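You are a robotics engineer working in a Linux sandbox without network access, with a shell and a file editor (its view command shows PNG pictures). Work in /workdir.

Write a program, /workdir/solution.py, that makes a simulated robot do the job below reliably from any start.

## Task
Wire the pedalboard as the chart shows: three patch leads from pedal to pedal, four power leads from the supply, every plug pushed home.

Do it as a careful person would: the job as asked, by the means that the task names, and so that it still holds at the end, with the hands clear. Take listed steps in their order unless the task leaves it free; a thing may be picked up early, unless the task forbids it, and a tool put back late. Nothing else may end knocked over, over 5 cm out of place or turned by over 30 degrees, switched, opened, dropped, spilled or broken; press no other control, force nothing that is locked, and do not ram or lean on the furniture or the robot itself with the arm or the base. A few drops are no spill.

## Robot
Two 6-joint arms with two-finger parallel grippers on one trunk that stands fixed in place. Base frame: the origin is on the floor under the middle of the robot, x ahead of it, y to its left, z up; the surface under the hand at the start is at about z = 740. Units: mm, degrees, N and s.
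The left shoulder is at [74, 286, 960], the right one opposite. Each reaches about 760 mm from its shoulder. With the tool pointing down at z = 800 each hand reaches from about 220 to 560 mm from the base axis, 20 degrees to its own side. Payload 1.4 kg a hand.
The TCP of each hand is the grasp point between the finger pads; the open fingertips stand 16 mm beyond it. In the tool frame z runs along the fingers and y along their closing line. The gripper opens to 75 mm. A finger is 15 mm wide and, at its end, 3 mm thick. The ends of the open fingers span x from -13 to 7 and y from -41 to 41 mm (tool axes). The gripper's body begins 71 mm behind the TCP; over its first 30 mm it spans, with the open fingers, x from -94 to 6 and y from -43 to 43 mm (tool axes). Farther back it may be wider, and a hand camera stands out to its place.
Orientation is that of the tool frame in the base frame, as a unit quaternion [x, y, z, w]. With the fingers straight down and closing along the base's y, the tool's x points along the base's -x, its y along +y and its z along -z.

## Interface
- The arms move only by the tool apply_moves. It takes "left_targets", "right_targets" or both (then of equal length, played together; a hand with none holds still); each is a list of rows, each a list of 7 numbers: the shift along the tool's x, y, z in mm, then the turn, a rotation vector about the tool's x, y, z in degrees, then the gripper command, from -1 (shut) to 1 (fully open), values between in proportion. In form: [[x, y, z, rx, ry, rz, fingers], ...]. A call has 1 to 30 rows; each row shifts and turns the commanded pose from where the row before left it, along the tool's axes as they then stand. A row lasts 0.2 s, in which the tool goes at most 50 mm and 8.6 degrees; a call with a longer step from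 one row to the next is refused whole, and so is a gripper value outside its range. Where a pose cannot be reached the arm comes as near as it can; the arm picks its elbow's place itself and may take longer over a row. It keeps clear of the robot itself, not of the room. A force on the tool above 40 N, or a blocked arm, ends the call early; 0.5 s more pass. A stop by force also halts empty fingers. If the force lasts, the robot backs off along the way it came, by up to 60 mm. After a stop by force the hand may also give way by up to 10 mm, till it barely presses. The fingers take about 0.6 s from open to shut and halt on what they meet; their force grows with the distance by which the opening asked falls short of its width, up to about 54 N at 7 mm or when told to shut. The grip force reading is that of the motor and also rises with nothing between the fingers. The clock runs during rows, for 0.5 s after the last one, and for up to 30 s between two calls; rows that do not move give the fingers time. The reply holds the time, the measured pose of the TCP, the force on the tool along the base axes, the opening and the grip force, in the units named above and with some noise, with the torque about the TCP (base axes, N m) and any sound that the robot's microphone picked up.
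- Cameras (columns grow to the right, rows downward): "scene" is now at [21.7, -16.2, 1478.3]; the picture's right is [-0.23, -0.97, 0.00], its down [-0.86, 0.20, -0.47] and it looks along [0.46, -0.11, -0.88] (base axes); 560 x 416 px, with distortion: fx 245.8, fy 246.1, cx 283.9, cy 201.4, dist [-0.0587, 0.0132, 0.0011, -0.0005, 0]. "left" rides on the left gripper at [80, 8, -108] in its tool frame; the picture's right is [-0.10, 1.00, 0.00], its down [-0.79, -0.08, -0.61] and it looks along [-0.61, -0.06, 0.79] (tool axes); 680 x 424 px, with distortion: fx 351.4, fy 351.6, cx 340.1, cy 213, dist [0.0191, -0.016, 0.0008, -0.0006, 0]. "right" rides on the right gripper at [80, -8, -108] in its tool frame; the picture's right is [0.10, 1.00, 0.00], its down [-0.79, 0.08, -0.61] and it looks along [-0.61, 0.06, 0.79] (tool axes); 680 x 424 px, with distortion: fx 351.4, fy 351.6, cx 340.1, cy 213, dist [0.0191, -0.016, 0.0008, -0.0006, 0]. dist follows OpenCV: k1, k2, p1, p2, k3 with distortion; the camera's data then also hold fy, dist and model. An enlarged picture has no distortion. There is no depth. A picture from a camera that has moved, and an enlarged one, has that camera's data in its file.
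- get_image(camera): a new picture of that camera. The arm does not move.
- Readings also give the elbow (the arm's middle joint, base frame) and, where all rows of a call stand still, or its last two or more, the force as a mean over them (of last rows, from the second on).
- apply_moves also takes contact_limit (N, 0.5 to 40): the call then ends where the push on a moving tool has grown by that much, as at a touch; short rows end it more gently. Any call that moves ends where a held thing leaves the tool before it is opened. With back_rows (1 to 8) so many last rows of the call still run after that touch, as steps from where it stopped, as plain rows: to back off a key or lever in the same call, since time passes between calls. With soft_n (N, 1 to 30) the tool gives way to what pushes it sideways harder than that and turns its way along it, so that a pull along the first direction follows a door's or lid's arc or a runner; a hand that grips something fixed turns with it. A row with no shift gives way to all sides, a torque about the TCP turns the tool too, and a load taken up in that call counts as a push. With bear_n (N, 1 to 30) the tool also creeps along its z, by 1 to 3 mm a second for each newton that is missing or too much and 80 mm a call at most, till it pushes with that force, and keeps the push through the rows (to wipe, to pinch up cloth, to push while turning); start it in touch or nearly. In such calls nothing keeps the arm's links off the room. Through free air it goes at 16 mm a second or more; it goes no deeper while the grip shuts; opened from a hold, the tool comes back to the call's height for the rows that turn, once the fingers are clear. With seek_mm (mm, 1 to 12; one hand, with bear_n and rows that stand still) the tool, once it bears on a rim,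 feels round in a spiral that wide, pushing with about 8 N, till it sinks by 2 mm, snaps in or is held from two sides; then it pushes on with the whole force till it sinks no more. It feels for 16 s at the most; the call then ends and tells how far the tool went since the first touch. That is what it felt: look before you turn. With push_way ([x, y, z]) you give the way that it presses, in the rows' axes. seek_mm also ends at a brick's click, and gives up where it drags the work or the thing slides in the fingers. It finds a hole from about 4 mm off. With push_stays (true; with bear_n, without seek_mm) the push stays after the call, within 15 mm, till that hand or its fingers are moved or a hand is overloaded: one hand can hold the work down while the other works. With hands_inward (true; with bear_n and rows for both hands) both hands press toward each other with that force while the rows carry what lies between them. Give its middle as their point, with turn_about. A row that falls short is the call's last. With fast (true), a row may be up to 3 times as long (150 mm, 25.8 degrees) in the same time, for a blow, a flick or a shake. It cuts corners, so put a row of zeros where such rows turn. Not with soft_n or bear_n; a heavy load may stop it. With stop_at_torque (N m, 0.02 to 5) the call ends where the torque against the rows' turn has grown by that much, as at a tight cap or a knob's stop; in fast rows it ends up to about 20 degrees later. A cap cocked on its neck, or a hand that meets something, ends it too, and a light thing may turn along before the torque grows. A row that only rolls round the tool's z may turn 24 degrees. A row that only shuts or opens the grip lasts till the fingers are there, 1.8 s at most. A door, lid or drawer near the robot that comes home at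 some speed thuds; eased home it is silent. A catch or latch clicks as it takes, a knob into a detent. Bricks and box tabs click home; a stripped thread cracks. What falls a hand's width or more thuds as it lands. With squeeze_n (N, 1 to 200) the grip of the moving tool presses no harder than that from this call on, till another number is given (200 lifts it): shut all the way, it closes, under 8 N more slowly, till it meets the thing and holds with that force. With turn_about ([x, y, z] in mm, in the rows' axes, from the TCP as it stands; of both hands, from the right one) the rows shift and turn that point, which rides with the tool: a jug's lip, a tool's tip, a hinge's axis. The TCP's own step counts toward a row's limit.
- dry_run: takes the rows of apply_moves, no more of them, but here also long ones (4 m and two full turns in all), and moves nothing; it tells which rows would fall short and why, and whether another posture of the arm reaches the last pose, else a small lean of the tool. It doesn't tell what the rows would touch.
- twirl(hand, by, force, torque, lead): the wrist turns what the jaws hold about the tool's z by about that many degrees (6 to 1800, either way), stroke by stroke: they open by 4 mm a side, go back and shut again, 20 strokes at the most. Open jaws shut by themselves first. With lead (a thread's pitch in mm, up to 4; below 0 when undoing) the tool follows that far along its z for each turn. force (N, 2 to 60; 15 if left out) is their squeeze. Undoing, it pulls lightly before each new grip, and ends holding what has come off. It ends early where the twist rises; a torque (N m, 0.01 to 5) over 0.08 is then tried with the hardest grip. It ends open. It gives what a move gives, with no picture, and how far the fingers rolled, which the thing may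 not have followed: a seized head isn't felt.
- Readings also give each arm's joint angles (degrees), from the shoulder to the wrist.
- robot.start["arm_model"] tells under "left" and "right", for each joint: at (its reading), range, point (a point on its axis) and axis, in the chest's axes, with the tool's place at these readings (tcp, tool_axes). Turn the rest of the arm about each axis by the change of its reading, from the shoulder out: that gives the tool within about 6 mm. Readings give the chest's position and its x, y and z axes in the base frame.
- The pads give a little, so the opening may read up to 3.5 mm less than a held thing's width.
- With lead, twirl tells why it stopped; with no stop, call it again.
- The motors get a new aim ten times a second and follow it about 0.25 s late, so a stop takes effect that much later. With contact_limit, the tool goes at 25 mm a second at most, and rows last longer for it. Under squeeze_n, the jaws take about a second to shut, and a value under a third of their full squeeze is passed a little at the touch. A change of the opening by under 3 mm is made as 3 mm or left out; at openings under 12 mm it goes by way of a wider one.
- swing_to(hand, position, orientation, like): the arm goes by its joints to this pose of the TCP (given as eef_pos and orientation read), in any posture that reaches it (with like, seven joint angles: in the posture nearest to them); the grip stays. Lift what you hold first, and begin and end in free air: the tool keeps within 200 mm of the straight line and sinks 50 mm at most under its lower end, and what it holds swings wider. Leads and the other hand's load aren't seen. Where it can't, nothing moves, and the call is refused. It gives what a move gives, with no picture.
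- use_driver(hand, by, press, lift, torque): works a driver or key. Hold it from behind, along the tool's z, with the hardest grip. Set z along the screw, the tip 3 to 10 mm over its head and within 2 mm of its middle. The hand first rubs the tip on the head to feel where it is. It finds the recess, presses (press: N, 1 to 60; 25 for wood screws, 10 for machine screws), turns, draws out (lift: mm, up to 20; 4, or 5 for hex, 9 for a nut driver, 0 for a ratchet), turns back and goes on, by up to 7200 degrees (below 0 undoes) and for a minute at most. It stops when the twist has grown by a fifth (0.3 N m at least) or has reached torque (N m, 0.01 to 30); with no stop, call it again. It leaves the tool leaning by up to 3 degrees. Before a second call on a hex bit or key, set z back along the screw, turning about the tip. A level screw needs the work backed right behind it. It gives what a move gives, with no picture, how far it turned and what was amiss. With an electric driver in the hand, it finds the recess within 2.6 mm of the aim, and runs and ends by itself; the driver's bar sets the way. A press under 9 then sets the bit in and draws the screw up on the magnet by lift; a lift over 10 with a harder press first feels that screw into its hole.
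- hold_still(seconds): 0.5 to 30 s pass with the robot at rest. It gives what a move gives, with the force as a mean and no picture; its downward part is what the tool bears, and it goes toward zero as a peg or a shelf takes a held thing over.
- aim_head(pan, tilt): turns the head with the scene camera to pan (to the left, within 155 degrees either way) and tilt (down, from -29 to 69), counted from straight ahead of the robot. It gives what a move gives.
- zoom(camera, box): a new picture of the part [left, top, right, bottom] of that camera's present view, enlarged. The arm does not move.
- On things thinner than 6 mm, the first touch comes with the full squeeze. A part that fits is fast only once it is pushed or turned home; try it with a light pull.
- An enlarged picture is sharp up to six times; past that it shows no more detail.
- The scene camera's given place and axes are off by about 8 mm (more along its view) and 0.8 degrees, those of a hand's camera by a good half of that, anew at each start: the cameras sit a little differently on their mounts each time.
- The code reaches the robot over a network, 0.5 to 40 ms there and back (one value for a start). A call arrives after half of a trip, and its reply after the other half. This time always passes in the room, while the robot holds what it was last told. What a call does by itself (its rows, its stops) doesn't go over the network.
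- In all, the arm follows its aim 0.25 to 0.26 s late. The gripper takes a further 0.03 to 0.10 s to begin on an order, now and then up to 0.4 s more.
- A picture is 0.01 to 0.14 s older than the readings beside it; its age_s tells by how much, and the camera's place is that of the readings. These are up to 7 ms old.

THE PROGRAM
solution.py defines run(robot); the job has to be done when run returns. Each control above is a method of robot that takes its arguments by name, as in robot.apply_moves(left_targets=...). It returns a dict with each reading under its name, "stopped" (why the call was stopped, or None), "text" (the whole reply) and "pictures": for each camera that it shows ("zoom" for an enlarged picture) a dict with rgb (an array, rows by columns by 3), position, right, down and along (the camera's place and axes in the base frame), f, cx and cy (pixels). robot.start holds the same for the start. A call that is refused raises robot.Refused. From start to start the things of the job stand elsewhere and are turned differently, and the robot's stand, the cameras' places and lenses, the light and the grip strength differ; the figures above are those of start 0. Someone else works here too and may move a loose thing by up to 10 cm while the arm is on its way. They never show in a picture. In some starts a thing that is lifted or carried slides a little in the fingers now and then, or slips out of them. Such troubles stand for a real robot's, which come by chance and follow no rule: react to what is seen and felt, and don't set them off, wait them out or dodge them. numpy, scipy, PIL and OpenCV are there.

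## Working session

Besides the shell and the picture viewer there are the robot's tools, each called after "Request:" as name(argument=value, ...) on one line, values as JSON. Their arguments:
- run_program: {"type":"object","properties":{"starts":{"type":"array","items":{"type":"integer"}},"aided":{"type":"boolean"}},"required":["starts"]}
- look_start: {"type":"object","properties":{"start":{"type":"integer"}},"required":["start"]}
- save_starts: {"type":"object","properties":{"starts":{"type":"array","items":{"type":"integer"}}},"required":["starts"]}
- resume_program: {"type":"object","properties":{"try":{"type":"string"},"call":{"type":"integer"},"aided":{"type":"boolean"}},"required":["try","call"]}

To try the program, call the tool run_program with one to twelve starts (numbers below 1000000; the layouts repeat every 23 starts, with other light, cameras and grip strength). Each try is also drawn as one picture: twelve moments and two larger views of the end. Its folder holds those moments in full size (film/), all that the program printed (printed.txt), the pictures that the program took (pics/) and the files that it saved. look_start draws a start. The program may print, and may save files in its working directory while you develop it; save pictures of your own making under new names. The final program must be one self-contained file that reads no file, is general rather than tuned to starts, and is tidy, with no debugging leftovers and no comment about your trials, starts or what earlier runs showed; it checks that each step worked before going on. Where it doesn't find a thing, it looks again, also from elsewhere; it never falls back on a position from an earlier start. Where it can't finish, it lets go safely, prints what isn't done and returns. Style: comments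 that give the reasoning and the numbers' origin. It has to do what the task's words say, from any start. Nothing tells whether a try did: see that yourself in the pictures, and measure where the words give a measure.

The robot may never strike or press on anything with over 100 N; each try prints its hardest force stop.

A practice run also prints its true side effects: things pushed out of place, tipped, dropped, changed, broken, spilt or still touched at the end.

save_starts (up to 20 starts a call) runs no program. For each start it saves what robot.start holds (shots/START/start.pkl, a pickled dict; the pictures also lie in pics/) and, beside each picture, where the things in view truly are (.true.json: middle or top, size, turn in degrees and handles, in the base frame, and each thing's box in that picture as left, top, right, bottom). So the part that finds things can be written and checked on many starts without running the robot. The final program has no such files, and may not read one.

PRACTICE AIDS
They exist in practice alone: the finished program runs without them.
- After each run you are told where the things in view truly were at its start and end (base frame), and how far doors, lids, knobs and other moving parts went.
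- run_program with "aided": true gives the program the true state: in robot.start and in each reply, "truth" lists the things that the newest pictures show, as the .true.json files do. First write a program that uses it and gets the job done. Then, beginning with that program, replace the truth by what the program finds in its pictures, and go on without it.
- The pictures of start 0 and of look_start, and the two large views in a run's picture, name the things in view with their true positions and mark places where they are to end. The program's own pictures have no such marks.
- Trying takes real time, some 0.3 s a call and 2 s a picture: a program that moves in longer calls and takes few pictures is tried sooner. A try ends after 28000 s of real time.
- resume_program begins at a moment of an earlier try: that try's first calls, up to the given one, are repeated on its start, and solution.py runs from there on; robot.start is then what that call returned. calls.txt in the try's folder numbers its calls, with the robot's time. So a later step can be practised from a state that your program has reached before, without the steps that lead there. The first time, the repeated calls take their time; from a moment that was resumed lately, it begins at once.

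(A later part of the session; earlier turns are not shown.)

```bash
cd /workdir/dev; cat p1.py
```

```text
"""Wires the pedalboard: first the three patch leads, then the four power leads.

The lettering on the pedals ties the three cameras and both arms to the board. The scene camera
finds the leads; a hand camera then measures one plug, on the table and again between the fingers,
and the hand pushes it into its socket until it snaps. After each plug the table is looked over
anew, so a plug that has slipped, rolled or been moved is simply taken from where it now lies.

Lengths are mm, angles degrees, forces N. Unless said otherwise places are in the board's frame:
origin in the middle of the row of sockets, x into the sockets, y to the left, z up. A heading is
the way a pin or a hand points, seen from above; 0 is into the sockets.
"""
from collections import namedtuple
import copy

import cv2
import numpy as np
from PIL import Image, ImageDraw, ImageFont
from scipy.spatial.transform import Rotation
import dbg  #DBG

# ---------------------------------------------------------------------------------------------
# The job and its things. Sizes are measured on the parts in enlarged pictures.

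PEDALS = {'DRIVE': 243., 'PHASE': 137., 'DELAY': -137., 'REVERB': -243.}   # y of their middles
JACKS = {'IN': 31., '9V': 0., 'OUT': -31.}                                  # y from a pedal's middle
SOCKETS = {f'{pedal} {jack}': y + dy for pedal, y in PEDALS.items() for jack, dy in JACKS.items()}
SOCKETS.update({f'supply {n}': 75. - 30 * n for n in (1, 2, 3, 4)})
TOP = 23.05          # the tops of the pedals and of the supply
TABLE = -41.
SOCKET_HEIGHT = 781.  # base frame: the surface at 740, less TABLE

# The chart behind the board, each line with the colour of the lead that is cut to its length.
Line = namedtuple('Line', 'colour left right')
CHART = [Line('orange', 'DRIVE OUT', 'PHASE IN'), Line('blue', 'PHASE OUT', 'DELAY IN'),
         Line('orange', 'DELAY OUT', 'REVERB IN'),
         Line('black', 'DRIVE 9V', 'supply 1'), Line('white', 'PHASE 9V', 'supply 2'),
         Line('white', 'supply 3', 'DELAY 9V'), Line('black', 'supply 4', 'REVERB 9V')]

# A plug is a pin, an eight-sided body and a strain relief. The pads take it `grip` behind the
# body's front: far enough back for the fingers to stay 3 mm off the pedal when it is home.
# Between the pads, which hide a little of it, it seems `held` wide.
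Kind = namedtuple('Kind', 'width body relief pin grip held')
PATCH = Kind(13., 28., 8., 30., 16.5, 13.)
POWER = Kind(10.3, 21.5, 9., 9.5, 14.3, 10.)
KIND = {'orange': PATCH, 'blue': PATCH, 'white': POWER, 'black': POWER}
TAKES = {socket: KIND[line.colour] for line in CHART for socket in line[1:]}
CABLE = {'orange': 150., 'blue': 312., 'white': 189., 'black': 281.}      # from relief to relief

Plug = namedtuple('Plug', 'middle heading score')     # middle of the body; score 1.2 if all is seen
Lead = namedtuple('Lead', 'colour plugs socket course')   # loose plugs; the socket that holds the rest


class Miss(Exception):
    """A step didn't work. The job goes on from a fresh look at the table."""


# ---------------------------------------------------------------------------------------------
# Geometry. All of it takes stacks of values as well as single ones.

RAD = np.pi / 180
EX, EY, EZ = np.eye(3)


def norm(v):
    return np.linalg.norm(v, axis=-1)


def wrap(angle):
    return (angle + 180) % 360 - 180


def ramp(x, low, high):
    return np.clip((x - low) / (high - low), 0, 1)


def towards(heading):
    return np.stack([np.cos(heading * RAD), np.sin(heading * RAD), np.zeros(np.shape(heading))], -1)


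def bearing(v):
    return np.arctan2(v[..., 1], v[..., 0]) / RAD


def rotm(v):
    """Rotation vector (radians) to matrix."""
    v = np.array(v, float)
    return Rotation.from_rotvec(v.reshape(-1, 3)).as_matrix().reshape(v.shape[:-1] + (3, 3))


def rotv(R):
    return Rotation.from_matrix(np.array(R).reshape(-1, 3, 3)).as_rotvec().reshape(R.shape[:-1])


def about(axis, angle):
    return rotm(np.multiply.outer(angle, axis) * RAD)


def back(R):
    return np.swapaxes(R, -1, -2)


def apply(R, v):
    return (R @ np.asarray(v)[..., None])[..., 0]


def posture(heading, tilt=30., roll=0.):
    """Tool axes. Tilted by 30 degrees the fingers' slanting front edge stands nearly upright, clear
    of the pedals, and the hand camera sees plug and socket together."""
    return about(EZ, heading) @ about(EX, roll) @ about(EY, -tilt) @ np.diag([-1., 1, -1])


def heading_of(R):
    return bearing(np.cross(R[..., 1], EZ))


def pitch_of(axes):
    """How far a plug points down."""
    return -np.arcsin(axes[2, 0]) / RAD


def corners(xs, ys, zs):
    return np.array([(x, y, z) for x in xs for y in ys for z in zs], float)


# ---------------------------------------------------------------------------------------------
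# Pictures, and where a camera stands as told by the board's lettering.

def pick(image, px):
    """The image's values at any array of (column, row)."""
    flat = np.float32(px).reshape(-1, 2)
    block = np.zeros((len(flat) // 1000 + 1, 1000, 2), np.float32)   # remap wants a plane of places
    block.reshape(-1, 2)[:len(flat)] = flat
    out = cv2.remap(image, block, None, cv2.INTER_LINEAR, borderMode=cv2.BORDER_REPLICATE)
    return out.reshape(-1, *image.shape[2:])[:len(flat)].reshape(px.shape[:-1] + image.shape[2:])


class View:
    """A picture with its lens, and the camera's place p and axes R in the frame of the moment."""

    def __init__(self, reply):
        picture, = reply['pictures'].values()
        self.rgb = picture['rgb']
        self.size = np.array(self.rgb.shape[1::-1])
        self.f = np.array([picture['f'], picture.get('fy', picture['f'])])
        self.centre = np.array([picture['cx'], picture['cy']])
        self.dist = np.array(picture.get('dist', np.zeros(5)), float)
        self.p = np.array(picture['position'], float)
        self.R = rotm(rotv(np.array([picture['right'], picture['down'], picture['along']]).T))

    def at(self, p, R):
        view = copy.copy(self)
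        view.p, view.R = p, R
        return view

    def project(self, X):
        X = (X - self.p) @ self.R
        x, y = (np.clip(X[..., i] / np.maximum(X[..., 2], 1e-3), -1.7, 1.7) for i in (0, 1))
        if self.dist.any():
            k1, k2, p1, p2, k3 = self.dist
            r = x * x + y * y
            x, y = x * k + 2 * p1 * x * y + p2 * (r + 2 * x * x), y * k + p1 * (r + 2 * y * y) + 2 * p2 * x * y
        return np.stack([x, y], -1) * self.f + self.centre

    def shows(self, X, border=0):
        px = self.project(X)
        return ((px > border) & (px < self.size - 1 - border)).all(-1)

    def colours(self, X):
        return pick(self.rgb, self.project(X))

    def drop(self, X, z):
        """X, moved along the line of sight to the height z."""
        return self.p + (X - self.p) * ((z - self.p[2]) / (X[..., 2] - self.p[2]))[..., None]

    def box(self, X):
        px = self.project(X)
        low = np.clip(px.min(0), 0, self.size - 20)
        return [*map(float, low), *map(float, np.clip(px.max(0), low + 20, self.size))]


FINE = 3    # pixels per mm of the marks' patterns
Mark = namedtuple('Mark', 'middle right down pattern channel small')


def lettering(text, width, height):
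    sheet = Image.new('L', (900, 160))
    pen = ImageDraw.Draw(sheet)
    pen.text((20, 20), text, 255, ImageFont.load_default(100), stroke_width=2)
    if text == '1':     # the supply's 1 has a foot, that of the built-in font has none
        left, _, right, bottom = sheet.getbbox()
        pen.rectangle((left, bottom - 11, right + 16, bottom - 1), 255)
    size = round(width * FINE), round(height * FINE)
    ink = cv2.resize(np.float32(sheet.crop(sheet.getbbox())), size, interpolation=cv2.INTER_AREA)
    return cv2.GaussianBlur(np.pad(ink, 2 * FINE), (0, 0), 1.)


def socket_ring(radius, face):
    r = np.hypot(*np.mgrid[-7 * FINE:7 * FINE + 1, -7 * FINE:7 * FINE + 1]) / FINE
    return cv2.GaussianBlur(np.float32(np.where(r < radius, 0, np.where(r < radius + .7, 150, face))), (0, 0), 1.)


def board_marks():
    """All that is printed on the board, and its sockets, each with the colour channel that shows
    it best against its paint: red, yellow (with black letters), green, violet and black."""
    marks = []

    def add(middle, right, down, pattern, channel, small=False):
        marks.append(Mark(np.array(middle, float), right, down, pattern, np.float32(channel), small))

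    for name, dy, height, ink, paint in (('DRIVE', -.2, 15.8, EY, EX), ('PHASE', -.3, 14, -EX, EX),
                                         ('DELAY', .6, 14.8, EX, EY), ('REVERB', -.1, 11.7, EY, EZ)):
        add((75.6, PEDALS[name] + dy, TOP), EY, EX, lettering(name, 67.5, height), ink)
        for jack, w, h, on_top, radius in (('IN', 12.6, 10, 1.06, 3.6), ('9V', 16.2, 10, 1.06, 3.15),
                                           ('OUT', 23.3, 8.2, 1, 3.6)):
            y = SOCKETS[f'{name} {jack}']
            add((0, y, 14.75), -EY, -EZ, lettering(jack, w, h), ink)
            add((9.1, y, TOP), -EY, -EX, lettering(jack, w * on_top, h * on_top), ink)
            add((-.4, y, 0), -EY, -EZ, socket_ring(radius, 200), paint, True)
    grey = .3, .4, .3
    for n in '1234':
        y = SOCKETS[f'supply {n}']
        add((0, y, 14.75), -EY, -EZ, lettering(n, 7.7 if n == '4' else 6.9, 10), grey)
        add((10.6, y + .2, TOP), -EY, -EX, lettering(n, 11 if n == '4' else 9.8, 14.2), grey)
        add((-.4, y, 0), -EY, -EZ, socket_ring(3.15, 15), grey, True)
    add((39.6, -.6, TOP), -EY, -EX, lettering('9 V SUPPLY', 88, 11.2), grey)
    return marks


MARKS = board_marks()


def find_marks(view, reach):
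    """The marks that show within `reach` mm of where the view expects them: their places on the
    board, and the points in their planes where they seem to be."""
    def vertex(before, at, after):
        return .5 * (before - after) / min(before - 2 * at + after, -1e-9)

    found = []
    for mark in MARKS:
        sight = (mark.middle - view.p) / norm(mark.middle - view.p)
        facing = sight @ np.cross(mark.right, mark.down) > .2
        # The rings are alike and 30 mm apart, so a wide search would mix them up.
        if not facing or not view.shows(mark.middle, -reach) or (mark.small and reach > 15):
            continue
        m = int(reach * FINE)
        h, w = mark.pattern.shape
        i, j = np.mgrid[-m:h + m, -m:w + m]
        X = mark.middle + ((j - (w - 1) / 2)[..., None] * mark.right + (i - (h - 1) / 2)[..., None] * mark.down) / FINE
        match = cv2.matchTemplate(view.colours(X).astype(np.float32) @ mark.channel, mark.pattern, cv2.TM_CCOEFF_NORMED)
        i, j = np.unravel_index(match.argmax(), match.shape)
        if match[i, j] > .62 and 0 < i < 2 * m and 0 < j < 2 * m and view.shows(X[i:i + h:h - 1, j:j + w:w - 1]).all():
            shift = ((j - m + vertex(*match[i, j - 1:j + 2])) * mark.right
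                     + (i - m + vertex(*match[i - 1:i + 2, j])) * mark.down)
            found.append((mark.middle, mark.middle + shift / FINE))
    return np.array(found).reshape(-1, 2, 3).transpose(1, 0, 2)


def resect(view, spread, turn, reaches):
    """Moves the view to where the marks fit, from within about `spread` mm and `turn` degrees.
    Gives the new view, how many marks agree, and the information matrix of its shift and turn."""
    given, prior = view, np.diag(np.repeat([spread, turn * RAD], 3) ** -2.)
    for reach in reaches:
        X, seen = find_marks(view, reach)
        if len(X) < 3:
            return given, 0, None
        px = view.project(seen)
        for slack in np.r_[np.geomspace(2 * reach, 1, 10), 1, 1]:    # wrong matches lose weight by and by
            now = view.project(X)
            slopes = np.stack([(view.project(X - .01 * e) - now) / .01 for e in np.eye(3)]
                              + [(view.project(X - 1e-4 * np.cross(e, X - view.p)) - now) / 1e-4 for e in np.eye(3)], -1)
            # A mark is good to 0.2 pixels and to the 0.12 mm of its measured place.
            noise = np.hypot(.2, .12 * view.f[0] / ((X - view.p) @ view.R[:, 2]))[:, None]
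            error, slopes = (px - now) / noise, slopes / noise[..., None]
            weight = (1 + (norm(error) / (2.5 * slack)) ** 2) ** -2 / slack ** 2
            info = np.einsum('n,nia,nib->ab', weight, slopes, slopes)
            pull = prior @ np.r_[given.p - view.p, rotv(given.R @ view.R.T)]
            step = np.linalg.solve(info + prior, np.einsum('n,nia,ni->a', weight, slopes, error) + pull)
            view = view.at(view.p + step[:3], rotm(step[3:]) @ view.R)
    return view, (norm(error) < 3).sum(), info


def board_shift(views, reach):
    """How the board has slid on the table, seen by cameras whose places are known: (shift, turn),
    or None if too few marks agree."""
    X, seen = [], []
    for view in views:
        a, b = find_marks(view, reach)
        X.append(a[:, :2] @ [1, 1j])
        seen.append(view.drop(b, a[:, 2])[:, :2] @ [1, 1j])
    X, seen = np.concatenate(X), np.concatenate(seen)
    if len(X) < 6:
        return None
    error = np.abs(seen - X)
    for slack in np.geomspace(reach, .4, 8):
        weight = (1 + (error / slack) ** 2) ** -2
        a, b = weight @ X / weight.sum(), weight @ seen / weight.sum()
        turn = np.angle(weight @ ((seen - b) * np.conj(X - a)))
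        shift = b - a * np.exp(1j * turn)
        error = np.abs(seen - shift - X * np.exp(1j * turn))
    return (np.array([shift.real, shift.imag, 0]), turn / RAD) if (error < .8).sum() >= 6 else None


def find_board(view):
    """The board's origin and axes in the base frame, roughly, from the row of four painted tops;
    and the share of that paint which is seen."""
    x, y = np.mgrid[250:900:4, -600:600:4]
    tops = np.dstack([x, y, np.full(x.shape, SOCKET_HEIGHT + TOP)])
    hsv = cv2.cvtColor(view.colours(tops), cv2.COLOR_RGB2HSV_FULL).astype(float)
    paints = [cv2.blur(np.float32((np.abs(wrap(hsv[..., 0] * 360 / 256 - hue)) < within) & (hsv[..., 1] > vivid)), (22, 28))
              for hue, within, vivid in ((0, 14, 110), (46, 14, 110), (132, 35, 70), (262, 28, 70))]
    best = -1, None, None
    for turn in np.arange(-40., 41):
        c, s, _ = towards(turn) / 4
        share = sum(cv2.warpAffine(paint, np.array([[1, 0, -dy * c], [0, 1, dy * s]]), paint.shape[::-1])
                    for paint, dy in zip(paints, PEDALS.values())) / 4
        i = np.unravel_index(share.argmax(), share.shape)
        if share[i] > best[0]:
            best = share[i], tops[i], about(EZ, turn)
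    share, middle, axes = best
    return middle - axes @ [52, 0, TOP], axes, share


# ---------------------------------------------------------------------------------------------
# Finding plugs and cables.

class Plan:
    """A piece of the table as from straight above, a pixel a mm, at the height of a lying plug's
    axis; with a mask (0 to 1) for each colour of lead."""
    HEIGHT = TABLE + 5.5

    def __init__(self, views, low, high):
        self.low = np.round(low[:2])
        x, y = np.mgrid[self.low[0]:high[0], self.low[1]:high[1]]
        self.places = X = np.dstack([x, y, np.full(x.shape, self.HEIGHT)])
        self.rgb = views[0].colours(X)
        for view in views[1:]:
            self.rgb = np.where(view.shows(X, 2)[..., None], view.colours(X), self.rgb)
        seen = np.any([view.shows(X) for view in views], 0) & ((x < -5) | (np.abs(y) > 322))     # all but the board
        if not seen.any():
            raise Miss('the camera does not see the table')
        # Colours are taken as log ratios to the ground around, which removes light, cast and
        # shade. On the grey table orange is 1.5 redder than blue, blue is -1.1, white is 0.45
        # lighter and black 1.1 darker; the ramps reach about halfway there.
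        table = np.where(seen[..., None], self.rgb, np.uint8(np.median(self.rgb[seen], 0)))
        ground = np.log(cv2.medianBlur(table, 45) + np.float32(4))
        ratio = np.log(self.rgb + np.float32(4)) - ground
        tone, warmth, level = ratio.mean(2), ratio[..., 0] - ratio[..., 2], ground.mean(2)
        plain = ramp(np.abs(warmth), .6, .35)
        dark_ground = np.minimum(level - np.percentile(level[seen], 65) + .35, 0)   # grey isn't white there
        masks = {'orange': ramp(warmth, .5, 1), 'blue': ramp(-warmth, .35, .75),
                 'white': ramp(tone + dark_ground, .08, .3) * plain, 'black': ramp(-tone, .35, .8) * plain}
        self.masks = {colour: mask * seen for colour, mask in masks.items()}
        hue = ground[..., 0] - ground[..., 2]
        self.off_table = cv2.blur(np.float32((dark_ground < -.1) | (np.abs(hue - np.median(hue[seen])) > .25) | ~seen), (41, 41))
        self.ridges = {colour: cv2.GaussianBlur(mask, (0, 0), .8) for colour, mask in self.masks.items()}

    def read(self, image, X):
        return pick(image, (X[..., :2] - self.low)[..., ::-1])

    def draw(self, image, X, value, width):
        cv2.polylines(image, [np.int32(X[:, :2] - self.low)[:, ::-1].copy()], False, value, width)

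    def filled(self, colour, plug):
        """The share of this plug's body that shows its colour. A cable in its place fills 0.35."""
        kind = KIND[colour]
        spots = corners(np.linspace(-.45, .45, 8) * kind.body, np.linspace(-.4, .4, 5) * kind.width, (0,))
        return self.read(self.masks[colour], plug.middle + spots @ about(EZ, plug.heading).T).mean()

    def plugs(self, colour, headings=np.arange(0., 360, 10)):
        """Whatever may be a plug of this colour, the best first. A body is full of the colour and
        has none beside it or ahead; a cable goes on from its rear."""
        kind, mask = KIND[colour], self.masks[colour]
        l, w = kind.body / 2, kind.width / 2
        spots, weights = [], []
        for start, end, across, weight in ((1 - l, l - 1, np.linspace(1 - w, w - 1, 4), 1),
                                           (-l, l, (-w - 3.5, -w - 1.5, w + 1.5, w + 3.5), -.6),
                                           (l + 1.5, l + 5, (.5 - w, 1.5 - w, w - 1.5, w - .5), -.4),
                                           (-l - 10, -l - 5, (-w - .5, w + .5), -.2),
                                           (-l - 12, -l - 1, (0,), .2)):
            spots.append(corners(np.linspace(start, end, int((end - start) / 3) + 2), across, (0,)))
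            weights += [weight / len(spots[-1])] * len(spots[-1])
        spots = np.concatenate(spots)

        def fit(X, heading):
            return self.read(mask, X[..., None, :] + spots @ back(about(EZ, heading))) @ weights

        X = np.argwhere(cv2.blur(mask, (7, 7))[::2, ::2] > .66) * 2 + self.low
        X = np.c_[X, np.full(len(X), self.HEIGHT)]
        scores, guesses = fit(X[:, None], headings), []
        while scores.size and scores.max() > .55 and len(guesses) < 30:
            i, j = np.unravel_index(scores.argmax(), scores.shape)
            near = np.mgrid[-2:2.1:.5, -2:2.1:.5, -9:9.1:1.5].reshape(3, -1).T
            score = fit(X[i] + near * [1, 1, 0], headings[j] + near[:, 2])
            best = np.average(near, 0, np.exp((score - score.max()) / .015))
            plug = Plug(X[i] + best * [1, 1, 0], wrap(headings[j] + best[2]), score.max())
            scores[np.ix_(norm(X - plug.middle) < kind.width, np.abs(wrap(headings - plug.heading)) < 120)] = 0
            # Front and rear look much alike; 30 mm of cable tell them apart.
            gaps = self.follow(colour, root(kind, plug), plug.heading + 180, 30)[-1].cost[0]
            guesses.append((plug.score - .03 * gaps, plug))
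        plugs = []
        for worth, plug in sorted(guesses, key=lambda guess: -guess[0]):
            offsets = [np.abs((plug.middle - other.middle) @ about(EZ, other.heading)) for other in plugs]
            if worth > .5 and not any(along < kind.body and across < .7 * kind.width for along, across, _ in offsets):
                plugs.append(plug)
        return plugs

    Step = namedtuple('Step', 'place heading cost parent')

    def follow(self, colour, place, heading, length):
        """The 400 cheapest ways that a cable may take from here, in steps of 3 mm. Bends and steps
        off its colour cost, so it runs straight on under or across another cable."""
        turns = np.arange(-12., 13, 4)
        steps = [self.Step(np.array([place]), np.array([heading]), np.zeros(1), np.zeros(1, int))]
        for _ in range(int(length / 3)):
            last = steps[-1]
            parent, turn = np.repeat(np.arange(len(last.cost)), len(turns)), np.tile(turns, len(last.cost))
            heading = last.heading[parent] + turn
            place = last.place[parent] + 3 * towards(heading)
            cost = last.cost[parent] + (turn / 20) ** 2 + ramp(self.read(self.ridges[colour], place), .85, .1)
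            order = np.argsort(cost)
            alike = np.round(np.c_[place[:, :2] / 1.2, heading % 360 / 8]) @ [1e6, 1e2, 1]
            keep = order[np.sort(np.unique(alike[order], return_index=True)[1])][:400]
            steps.append(self.Step(place[keep], heading[keep], cost[keep], parent[keep]))
        return steps

    @staticmethod
    def join(steps, colour, plug):
        """What it costs to take this plug for the far end of the cable in `steps`, and its course.
        A true lead costs under 10, or some 30 where much of it is hidden."""
        end = root(KIND[colour], plug)
        costs = [step.cost + (norm(step.place - end) / 2.5) ** 2 + (wrap(step.heading - plug.heading) / 20) ** 2
                 + ((3 * n - CABLE[colour]) / 15) ** 2 for n, step in enumerate(steps)]
        n = int(np.argmin([cost.min() for cost in costs]))
        return costs[n].min() + 30 * max(1.05 - plug.score, 0), Plan.course(steps[:n + 1], costs[n].argmin())

    @staticmethod
    def course(steps, i=0):
        """The places along the i-th cheapest of the ways in `steps`."""
        places = []
        for step in steps[::-1]:
            places.append(step.place[i])
            i = step.parent[i]
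        return np.array(places[::-1])


def root(kind, plug):
    """Where the cable leaves a plug."""
    return plug.middle - towards(plug.heading) * (kind.body / 2 + kind.relief - 2)


def body_edges(kind):
    """The 24 edges of a plug's body (x along the pin), and the normals of the two faces at each."""
    def around(angles):
        return np.roll(towards(angles), 1, -1)

    angles = np.arange(8) * 45.
    corner = around(angles + 22.5) * kind.width / 2 / np.cos(22.5 * RAD)
    following, half, cap, face = np.roll(corner, -1, 0), EX * kind.body / 2, np.tile(EX, (8, 1)), around(angles + 45)
    ends = np.stack([np.r_[corner + half, corner + half, corner - half],
                     np.r_[corner - half, following + half, following - half]], 1)
    return ends, np.stack([np.r_[around(angles), cap, -cap], np.r_[face, face, face]], 1)


def fit_plug(view, kind, middle, axes, spread, turn):
    """Fits the body's edges to an enlarged picture; its known size gives the distance. `spread` is
    how far it may be off (lengthwise in the picture, across, along the sight) and `turn` how far
    turned (roll, pitch, yaw). Gives its middle and axes, and the edges' mean strength."""
    edges, normals = body_edges(kind)
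    sight = (middle - view.p) / norm(middle - view.p)
    across = np.cross(np.cross(sight, axes[:, 1]), sight) / norm(np.cross(sight, axes[:, 1]))
    ways = np.array([np.cross(across, sight), across, sight])
    sigma = np.r_[spread, np.array(turn) * RAD]
    scale = view.f[0] / ((middle - view.p) @ view.R[:, 2])        # pixels per mm
    image = cv2.GaussianBlur(np.log(view.rgb + np.float32(25)), (0, 0), max(.04 * scale, .6))
    # This filter answers to a step and not to a slope, so soft shadows don't draw the fit.
    sharp = np.float32([.25, .25, 0, -.75, -.75, 0, .75, .75, 0, -.25, -.25])[:, None]
    n, cell = 90, .1 * scale                                      # each edge is sought 9 mm around
    grid = np.mgrid[-n:n + 1, -n:n + 1].transpose(1, 2, 0) * cell
    rng = np.random.default_rng(0)

    def pose(u):
        x = u * sigma
        return middle + x[:, :3] @ ways, axes @ rotm(x[:, 3:] * [0, 1, 1]) @ rotm(x[:, 3:] * EX)

    def strength(u, maps):
        p, R = pose(u)
        off = view.project(p[:, None] + pieces.mean(1) @ back(R)) - centres
        at = np.clip(np.einsum('sab,nsb->nsa', frames, off) / cell, -n, n) + n
        at[..., 0] += np.arange(len(pieces)) * (2 * n + 1)
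        return pick(maps, at[..., ::-1]) @ weights / weights.sum()

    best = np.zeros((1, 6))
    for width, reaches in ((1., (6, 4, 3, 2, 1, 0)), (.25, (3, 2, 1, 0))):
        (p,), (R,) = pose(best)
        seen = (np.einsum('ei,efi->ef', (view.p - p) @ R - edges[:, 0], normals) > 0).any(1)
        pieces = np.array([(a + (b - a) * i / parts, a + (b - a) * (i + 1) / parts) for a, b in edges[seen]
                           for parts in [3 if a[0] != b[0] else 1] for i in range(parts)])
        px = view.project(p + pieces @ R.T)
        centres, lengths = px.mean(1), norm(px[:, 1] - px[:, 0]) + 1e-6
        along = (px[:, 1] - px[:, 0]) / lengths[:, None]
        frames = np.stack([along[:, ::-1] * [1, -1], along], 1)
        weights = lengths * np.where(pieces[:, 0, 0] != pieces[:, 1, 0], .6, 1)
        # For each piece of edge, a map of how strongly an edge of its length and slant shows.
        maps = np.concatenate([np.log1p(norm(cv2.filter2D(cv2.blur(
            pick(image, centre + grid @ frame), (2 * int(.4 * length / cell) + 1, 1)), -1, sharp)) / .03)
            for centre, frame, length in zip(centres, frames, lengths)])
        u = best + width * np.r_[np.zeros((1, 6)), rng.normal(size=(int(12000 * width), 6))]
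        for reach in reaches:     # breed the best poses, on edges that are widened less and less
            widened = cv2.dilate(maps, np.ones((2 * reach + 1, 1)))
            widened = cv2.GaussianBlur(widened, (1, 0), 0, sigmaY=.5 + reach / 2) if reach else maps
            jitter = np.minimum(.03 * (1 + reach) / (sigma * [1, 1, .2, 5, 12, 12]), .5)
            for _ in range(3):
                top = u[np.argsort(.012 * (u ** 2).sum(1) - strength(u, widened))[:30 + 30 * reach]]
                a, b, c = top[rng.integers(len(top), size=(3, 500 + 300 * reach))]
                u = np.r_[top, a + rng.uniform(0, .6, (len(a), 1)) * (b - c) + jitter * rng.normal(size=a.shape)]
        best = top[:5].mean(0)[None]
    (p,), (R,) = pose(best)
    dbg.fit(view, kind, middle, axes, spread, turn, p, R, strength(best, maps)[0])  #DBG
    return p, R, strength(best, maps)[0]


def find_finger(views, outline):
    """The shift that lays a finger's outline (pixels, clockwise) on an edge from dark to light. The
    fingers are what stays dark in the pictures from all places."""
    px, out = [], []
    for a, b in zip(outline, outline[1:]):
        px += [*np.linspace(a, b, 14)[1:-1]]
        out += [(b - a)[::-1] * [1, -1] / norm(b - a)] * 12
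    light = np.minimum(np.max([view.rgb.mean(2) / np.median(view.rgb) for view in views], 0), 1.1).astype(np.float32)
    best = np.zeros(2)
    for reach, step, probe in ((36, 1.5, 2), (2, .1, 1)):
        shifts = best + np.mgrid[-reach:reach:step, -reach:reach:step].reshape(2, -1).T
        outside, inside = (pick(light, shifts[:, None] + px + side * np.array(out)) for side in (probe, -probe))
        best = shifts[np.tanh((outside - inside) * probe ** 2).mean(1).argmax()]
    return best
```

```bash
cd /workdir/dev; cat p2.py
```

```text
# ---------------------------------------------------------------------------------------------
# An arm: where it truly is, and how to bring it somewhere.

class Arm:
    JOINTS = [0, 1, 3, 4, 5, 6]       # of the seven readings; the third joint is fixed
    # The joints give way like springs; these figures come from the readings under known loads.
    STIFFNESS = np.array([80, 80, 80, 10, 10, 10]) * RAD    # N m per degree, from aim to reading
    FLEX = np.array([0, 0, 0, .3, .7, 0])                   # degrees per N m that no reading shows
    FRICTION = np.array([.12, .25, .25, .3, .22, .15])      # degrees by which a joint stops short, at least
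    PLAY = np.array([.12, .02, .01, .01, .04, .03])         # backlash, degrees either way
    # What differs from start to start, with its spread: the six joints' zeros, the camera's shift
    # and turn on its mount, the arm's shift and turn against the board, and the wrist's two flexes.
    SPREAD = np.r_[1, .8, .8, 2.5, 2.5, 3, [4.5] * 3, [.4] * 3, [12] * 3, .3, .4, 1.5, .15, .4]
    # The robot keeps these points of the hand (body, camera, fingers) ahead of or over the upper
    # front edge of the plate that its arms stand on. Both are fitted to what dry_run refuses.
    BULK = np.r_[corners((-78, 6), (-40, 40), (-55, -90, -120)), corners((74,), (3, 13), (-101, -124)),
                 corners((-37, 6), (-33, 33), (-30,)), corners((0,), (-16, 16), (16,))]
    PLATE = np.array([184, 0, 870])

    def __init__(self, robot, board, name):
        self.robot, self.board, self.name = robot, board, name
        self.side = 1 if name == 'left' else -1
        model, chest = robot.start['arm_model'][name], np.array(robot.start['chest position'])
        self.zero, self.limits, points, axes = (np.array(model[key])[self.JOINTS] for key in ('at', 'range', 'point', 'axis'))
        self.points, self.axes = points + chest, axes / norm(axes)[:, None]
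        self.tcp, self.tool = model['tcp'] + chest, rotm(rotv(np.array(model['tool_axes']).T))
        self.errors, self.doubt = np.zeros(20), np.diag(self.SPREAD ** 2)
        self.errors[18:] = .3, .9
        self.q, self.play = self.zero, np.zeros(6)
        self.read(robot.start)
        self.commanded, self.aim, self.width = self.reading, self.q, 75.
        self.other, self.snaps = None, 0

    def read(self, reply):
        self.reply = reply
        self.reading = (np.array(reply[self.name + '_eef_pos'], float),
                        Rotation.from_quat(reply[self.name + '_orientation']).as_matrix())
        q = np.array(reply[self.name + '_joint angles'])[self.JOINTS]
        p, _, points, axes = self.chain(q)      # the joints read to 0.1 degrees only; the TCP's reading is finer
        slopes = np.cross(axes, p - points) * RAD
        q = q + slopes @ np.linalg.solve(slopes.T @ slopes + 5 * np.eye(3), self.reading[0] - p)
        self.q, self.play = q, np.clip(self.play - (q - self.q), -self.PLAY, self.PLAY)
        self.opening = reply[self.name + '_gripper_width']

    def chain(self, q):
        """As the robot reckons it, in the base frame: TCP, tool axes, the joints' points and axes."""
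        turns = rotm(self.axes * ((q - self.zero) * RAD)[..., None])
        R, shift, points, axes = np.broadcast_to(np.eye(3), q.shape[:-1] + (3, 3)), 0, [], []
        for i in range(6):
            points.append(R @ self.points[i] + shift)
            axes.append(R @ self.axes[i])
            R = R @ turns[..., i, :, :]
            shift = points[-1] - R @ self.points[i]
        return R @ self.tcp + shift, R @ self.tool, np.stack(points, -2), np.stack(axes, -2)

    def load(self, q):
        """The torque (N m) of the hand's 1.3 kg on the fourth and fifth joints."""
        _, R, points, axes = self.chain(q)
        centre = (.35 * points[..., 4, :] + .95 * points[..., 5, :] + 30 * R[..., 2]) / 1.3
        return (np.cross(centre[..., None, :] - points[..., 3:5, :], -1.3 * 9.81e-3 * EZ) * axes[..., 3:5, :]).sum(-1)

    def model(self, q):
        """The same as `chain`, but as it truly is, and in the board's frame."""
        true = q + self.errors[:6]
        true[..., 3:5] += self.load(q) * self.errors[18:]
        p, R, points, axes = self.chain(true)
        turn = self.board.turn.T @ rotm(self.errors[15:18] * RAD) @ self.board.axes.T
        shift = (self.errors[12:15] - self.board.shift) @ self.board.turn - turn @ self.board.origin
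        return p @ turn.T + shift, turn @ R, points @ turn.T + shift, axes @ turn.T

    def pose(self, pushing=False):
        """Where the tool is."""
        flex = self.FLEX * self.STIFFNESS * (self.aim - self.q) if pushing else 0
        return self.model(self.q + self.play - flex)[:2]

    def solve(self, p, R, q=None):
        """Joint angles for tool poses, and their margins (-99: out of reach)."""
        p = np.broadcast_to(p, np.broadcast_shapes(np.shape(p), R.shape[:-1]))
        if q is None:
            azimuth = bearing(p - self.model(self.q)[2][0])
            q = np.stack(np.broadcast_arrays(-self.side * azimuth, 30, 100, 40, 90,
                                             self.side * wrap(heading_of(R) - azimuth)), -1)
        q = np.array(np.broadcast_to(q, p.shape[:-1] + (6,)), float)
        for _ in range(16):
            at, Q, points, axes = self.model(q)
            error = np.concatenate([p - at, 200 * rotv(R @ back(Q))], -1)    # a turn counts at 200 mm
            if norm(error).max() < .03:
                break
            slopes = np.concatenate([np.cross(axes, at[..., None, :] - points), 200 * axes], -1)
            step = np.linalg.solve(slopes @ back(slopes) + 25 * np.eye(6), slopes @ error[..., None])[..., 0] / RAD
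            q += step / np.maximum(np.abs(step).max(-1, keepdims=True) / 20, 1)
            q[..., 2] = np.maximum(q[..., 2], 5)      # the elbow stays bent the one way
        return q, np.where(norm(error) < .5, self.margin(q), -99)

    def margin(self, q):
        """Degrees left to the nearest joint's end; or, if fewer, half the mm left to the robot's plate."""
        p, R = self.chain(q)[:2]
        room = (p[..., None, :] + self.BULK * [1, self.side, 1] @ back(R) - self.PLATE)[..., ::2].max(-1).min(-1)
        return np.minimum(np.minimum(q - self.limits[:, 0], self.limits[:, 1] - q).min(-1), room / 2)

    # Seeing. Each picture of the board corrects the errors, as in a Kalman filter.

    def picture(self, box=None):
        """A picture whose camera pose is the one given with it, in the tool's frame."""
        view = View(self.robot.zoom(camera=self.name, box=box) if box else self.robot.get_image(camera=self.name))
        R = self.chain(self.q)[1]
        return view.at((view.p - self.reading[0]) @ R, R.T @ view.R)

    def in_tool(self, picture, errors=None):
        errors = self.errors if errors is None else errors
        turn = rotm(errors[9:12] * RAD)
        return picture.at(turn @ picture.p + errors[6:9], turn @ picture.R)

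    def in_room(self, picture):
        (p, R), view = self.pose(), self.in_tool(picture)
        return view.at(p + R @ view.p, R @ view.R)

    def zoom(self, X):
        """An enlarged picture round points of the tool's frame."""
        return self.picture(self.in_tool(self.wide).box(X))

    def slopes(self, view):
        """How each of the errors shifts and turns the camera."""
        def turning(axes, pivots):
            return np.hstack([np.cross(axes, view.p - pivots), axes]) * RAD

        def shifting(axes):
            return np.hstack([axes, 0 * axes])

        p, R, points, axes = self.model(self.q)
        joints, first = turning(axes, points), self.board.turn
        return np.vstack([joints, shifting(R.T), turning(R.T, p), shifting(first),
                          turning(first, (self.errors[12:15] - self.board.shift) @ first),
                          joints[3:5] * self.load(self.q)[:, None]]).T

    def learn(self, misfit, noise):
        """One update of the filter. `misfit` gives measured minus expected, and the latter's slopes."""
        before = self.errors
        for _ in range(4):
            error, slopes = misfit()
            gain = self.doubt @ slopes.T @ np.linalg.inv(slopes @ self.doubt @ slopes.T + noise)
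            self.errors = before + gain @ (error + slopes @ (self.errors - before))
        self.doubt = self.doubt - gain @ slopes @ self.doubt

    def look(self):
        """A whole picture, placed by the model; and placed by the board's marks (None if too few show)."""
        self.wide = self.picture()
        view = self.in_room(self.wide)
        noise = np.diag(np.repeat([.35, .1 * RAD], 3) ** 2)       # what the model leaves unexplained
        doubt = np.diag(self.slopes(view) @ self.doubt @ self.slopes(view).T + noise)
        spread, turn = np.sqrt(doubt[:3].sum()), np.sqrt(doubt[3:].sum()) / RAD
        seen, marks, info = resect(view, spread, turn, (32, 10, 3) if turn > 1 else (8, 3))
        if marks < (10 if turn > 1 else 5):
            dbg.log('  no marks', self.name, marks)  #DBG
            return view, None

        def misfit():
            now = self.in_room(self.wide)
            return np.r_[seen.p - now.p, rotv(seen.R @ now.R.T)], self.slopes(now)

        noise = noise + np.linalg.inv(info + np.diag([.01] * 3 + [100] * 3))
        error, slopes = misfit()
        e0 = error  #DBG
        chi = error @ np.linalg.solve(slopes @ self.doubt @ slopes.T + noise, error)  #DBG
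        if error @ np.linalg.solve(slopes @ self.doubt @ slopes.T + noise, error) < 100:    # else the board has moved
            self.learn(misfit, noise)
        dbg.log('  look', self.name, marks, e0[:3], e0[3:] / RAD, 'res', misfit()[0][:3], round(chi))  #DBG
        return self.in_room(self.wide), seen

    def learn_fingertips(self, pictures):
        """The board shows where the camera is, the wide open fingers how it sits on the hand."""
        right = np.array([(-27, 37.5, -10), (-7, 37.5, 16), (5, 37.5, 16), (5, 40.3, 16), (4.9, 44.1, -8)])
        fingers = np.array([right, right[::-1] * [1, -1, 1]])

        def middles(errors):
            return self.in_tool(self.wide, errors).project(fingers).mean(1).ravel()

        def misfit():
            shifts = [find_finger(pictures, outline) for outline in self.in_tool(self.wide).project(fingers)]
            moved = np.array([middles(self.errors + .01 * e) for e in np.eye(20)])
            return np.ravel(shifts), (moved - middles(self.errors)).T / .01

        before = self.errors, self.doubt
        e0 = misfit()[0]  #DBG
        self.learn(misfit, .5 ** 2 * np.eye(4))
        dbg.log('  tips', self.name, e0, misfit()[0], before[0][6:12], self.errors[6:12])  #DBG
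        if norm(misfit()[0]) < 1.5 and np.abs(self.errors[9:12]).max() < 1.5:
            return True
        self.errors, self.doubt = before      # no place of the camera explains both fingers
        return False

    # Moving. Moves are planned in joint angles, so the arm's aim is known at all times.

    def legs(self, qs):
        """The shifts and turns, in the tool's axes, from the commanded pose through these postures."""
        p, R = (np.concatenate([[now], then]) for now, then in zip(self.commanded, self.chain(np.array(qs))))
        return np.hstack([apply(back(R[:-1]), np.diff(p, axis=0)), rotv(back(R[:-1]) @ R[1:]) / RAD])

    def send(self, qs, others=None, **options):
        """Takes the arm through these postures; and, in step with it, the other arm through those."""
        moves = {self: qs, self.other: others} if others else {self: qs}
        legs = {arm: arm.legs(moves[arm]) for arm in moves}
        counts = np.max([norm(each.reshape(-1, 2, 3)) / (49, 8.5) for each in legs.values()], (0, 2)).astype(int) + 1   # a row's limits
        rows = {arm: np.array([[*leg[:3] @ rotm(leg[3:] * RAD * i / n) / n, *leg[3:] / n, arm.width / 37.5 - 1]
                               for leg, n in zip(legs[arm], counts) for i in range(n)]) for arm in moves}
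        for i in range(0, counts.sum(), 30):
            reply = self.robot.apply_moves(**{arm.name + '_targets': rows[arm][i:i + 30].tolist() for arm in moves}, **options)
            dbg.reply(reply)  #DBG
            self.read(reply)
            self.other.read(reply)
            self.snaps += 'snap' in reply['text']
            if reply['stopped'] or 'out of reach' in reply['text']:
                self.regain()
                self.other.regain()
                raise Miss(reply['stopped'] or f'the {self.name} arm fell short')
        for arm in moves:
            arm.commanded, arm.aim = arm.chain(moves[arm][-1])[:2], moves[arm][-1]

    def regain(self):
        """Sets the commanded pose to where the hand is, after a move that ended elsewhere."""
        here, q = self.reading, self.q
        try:
            self.read(self.robot.swing_to(hand=self.name, position=self.reply[self.name + '_eef_pos'],
                                          orientation=self.reply[self.name + '_orientation'],
                                          like=self.reply[self.name + '_joint angles']))
        except self.robot.Refused as why:
            print(f'{self.name} arm: {why}')
        self.commanded, self.aim = here, q

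    def arc(self, q0, q1, step=40):
        """From one posture to another by the joints."""
        (p0, p1), _, _, _ = self.model(np.array([q0, q1]))
        n = int(max(1.15 * norm(p1 - p0) / step, np.abs(q1 - q0).max() / 6)) + 1
        return list(np.linspace(q0, q1, n + 1)[1:])

    def line(self, q0, p1, R1, step=25):
        """From a posture to a pose in a straight line; where that can't be, in an arch or by the joints."""
        q1, margin = self.solve(p1, R1)
        if margin < -1:
            raise Miss(f'out of the {self.name} arm\'s reach')
        p0, R0 = self.model(q0)[:2]
        turn = wrap(heading_of(R1) - heading_of(R0))
        turn += 360 * np.round((self.turn(q0, q1) - turn) / 360)
        rest = rotv(R0.T @ about(EZ, -turn) @ R1)
        n = int(max(norm(p1 - p0) / step, (abs(turn) + norm(rest) / RAD) / 6)) + 1
        t = np.arange(1, n + 1)[:, None] / n
        for arch in (0, 20, 45):
            qs, margins = self.solve(p0 + t * (p1 - p0) + arch * np.sin(np.pi * t) * EZ,
                                     about(EZ, turn * t[:, 0]) @ R0 @ rotm(rest * t), q0 + t * (q1 - q0))
            if margins.min() >= min(0, self.margin(q0), margin) - .1:
                return list(qs)
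        return self.arc(q0, q1, step)

    def turn(self, q0, q1):
        """About how far, and which way round, the hand turns between two postures."""
        return self.side * ((q1 - q0)[..., 5] - (q1 - q0)[..., 0])

    def route(self, *poses, swing=False):
        qs = self.arc(self.aim, self.solve(*poses[0])[0]) if swing else self.line(self.aim, *poses[0])
        for pose in poses[1:]:
            qs += self.line(qs[-1], *pose)
        return qs

    def lag(self):
        """How far the hand is held back from its aim. Friction and weight explain up to 10 mm."""
        return norm(self.commanded[0] - self.reading[0])

    def go(self, *poses, swing=False):
        """Through these poses in free air; with `swing`, by the joints to the first."""
        qs = self.route(*poses, swing=swing)
        self.send(qs + qs[-1:])
        if self.lag() > 35:
            dbg.log('  short', self.aim - self.q)  #DBG
            self.regain()
            raise Miss(f'the {self.name} arm did not get where it was sent')

    def carry(self, *poses):
        """Like `go`, with a lead in the hand. Should its cable catch, the soft arm would pull with
        about 10 N more for each 50 mm, so it goes in such stretches, and back if it is held."""
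        qs = [self.aim] + self.route(*poses)
        legs = self.legs(qs)
        ends = [*np.flatnonzero(np.diff(np.cumsum(norm(legs[:, :3]) + norm(legs[:, 3:])) // 60)) + 1, len(qs) - 1]
        for start, end in zip([0] + ends, ends):
            self.send(qs[start + 1:end + 1] or qs[-1:])
            dbg.lags.append(round(self.lag()))  #DBG
            if self.lag() > 22:
                dbg.log('  caught', self.pose()[0], self.commanded[0] - self.reading[0], self.reply[self.name + '_force'])  #DBG
                self.send(qs[end::-1])
                raise Miss('its cable has caught on something')
        dbg.log('  lags', dbg.lags); dbg.lags.clear()  #DBG

    def nudge(self, p, R):
        """A short move that makes up for friction and backlash. A joint that goes on the same way
        will lag as it does now; one that turns back will lag on the other side."""
        short = self.solve(p, R, self.q)[0] - self.q - self.play
        way, lag = np.tanh(short / .1), self.aim - self.q
        slack = np.maximum(self.FRICTION - np.sign(short) * lag, 0) + self.PLAY + np.sign(short) * self.play
        aim = np.clip(self.aim + short + way * slack, *(self.limits + [1, -1]).T)
        self.send(self.arc(self.aim, aim, 10) + [aim])

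    def settle(self, p, R, within, tries):
        """Brings the tool exactly to a pose close by. Gives what is left of the way."""
        for _ in range(tries):
            at, Q = self.pose()
            dbg.log('     settle', p - at, rotv(R @ Q.T) / RAD)  #DBG
            if norm(p - at) < within and norm(rotv(R @ Q.T)) < RAD:
                break
            self.nudge(p, R)
        return p - self.pose()[0]

    def give(self, q, point, force):
        """How far the joints give when the tool presses on a point with this force. The wrist is so
        soft that a plain push of 12 N would tip the hand by 20 degrees; to push straight, each
        joint has to be aimed so far beyond its place."""
        points, axes = self.model(q)[2:]
        return np.cross(axes, point - points) @ force / 1000 * (1 / self.STIFFNESS + self.FLEX)

    def grip(self, width, squeeze=200):
        self.width = width
        self.send([self.aim] * 3, squeeze_n=squeeze)
```

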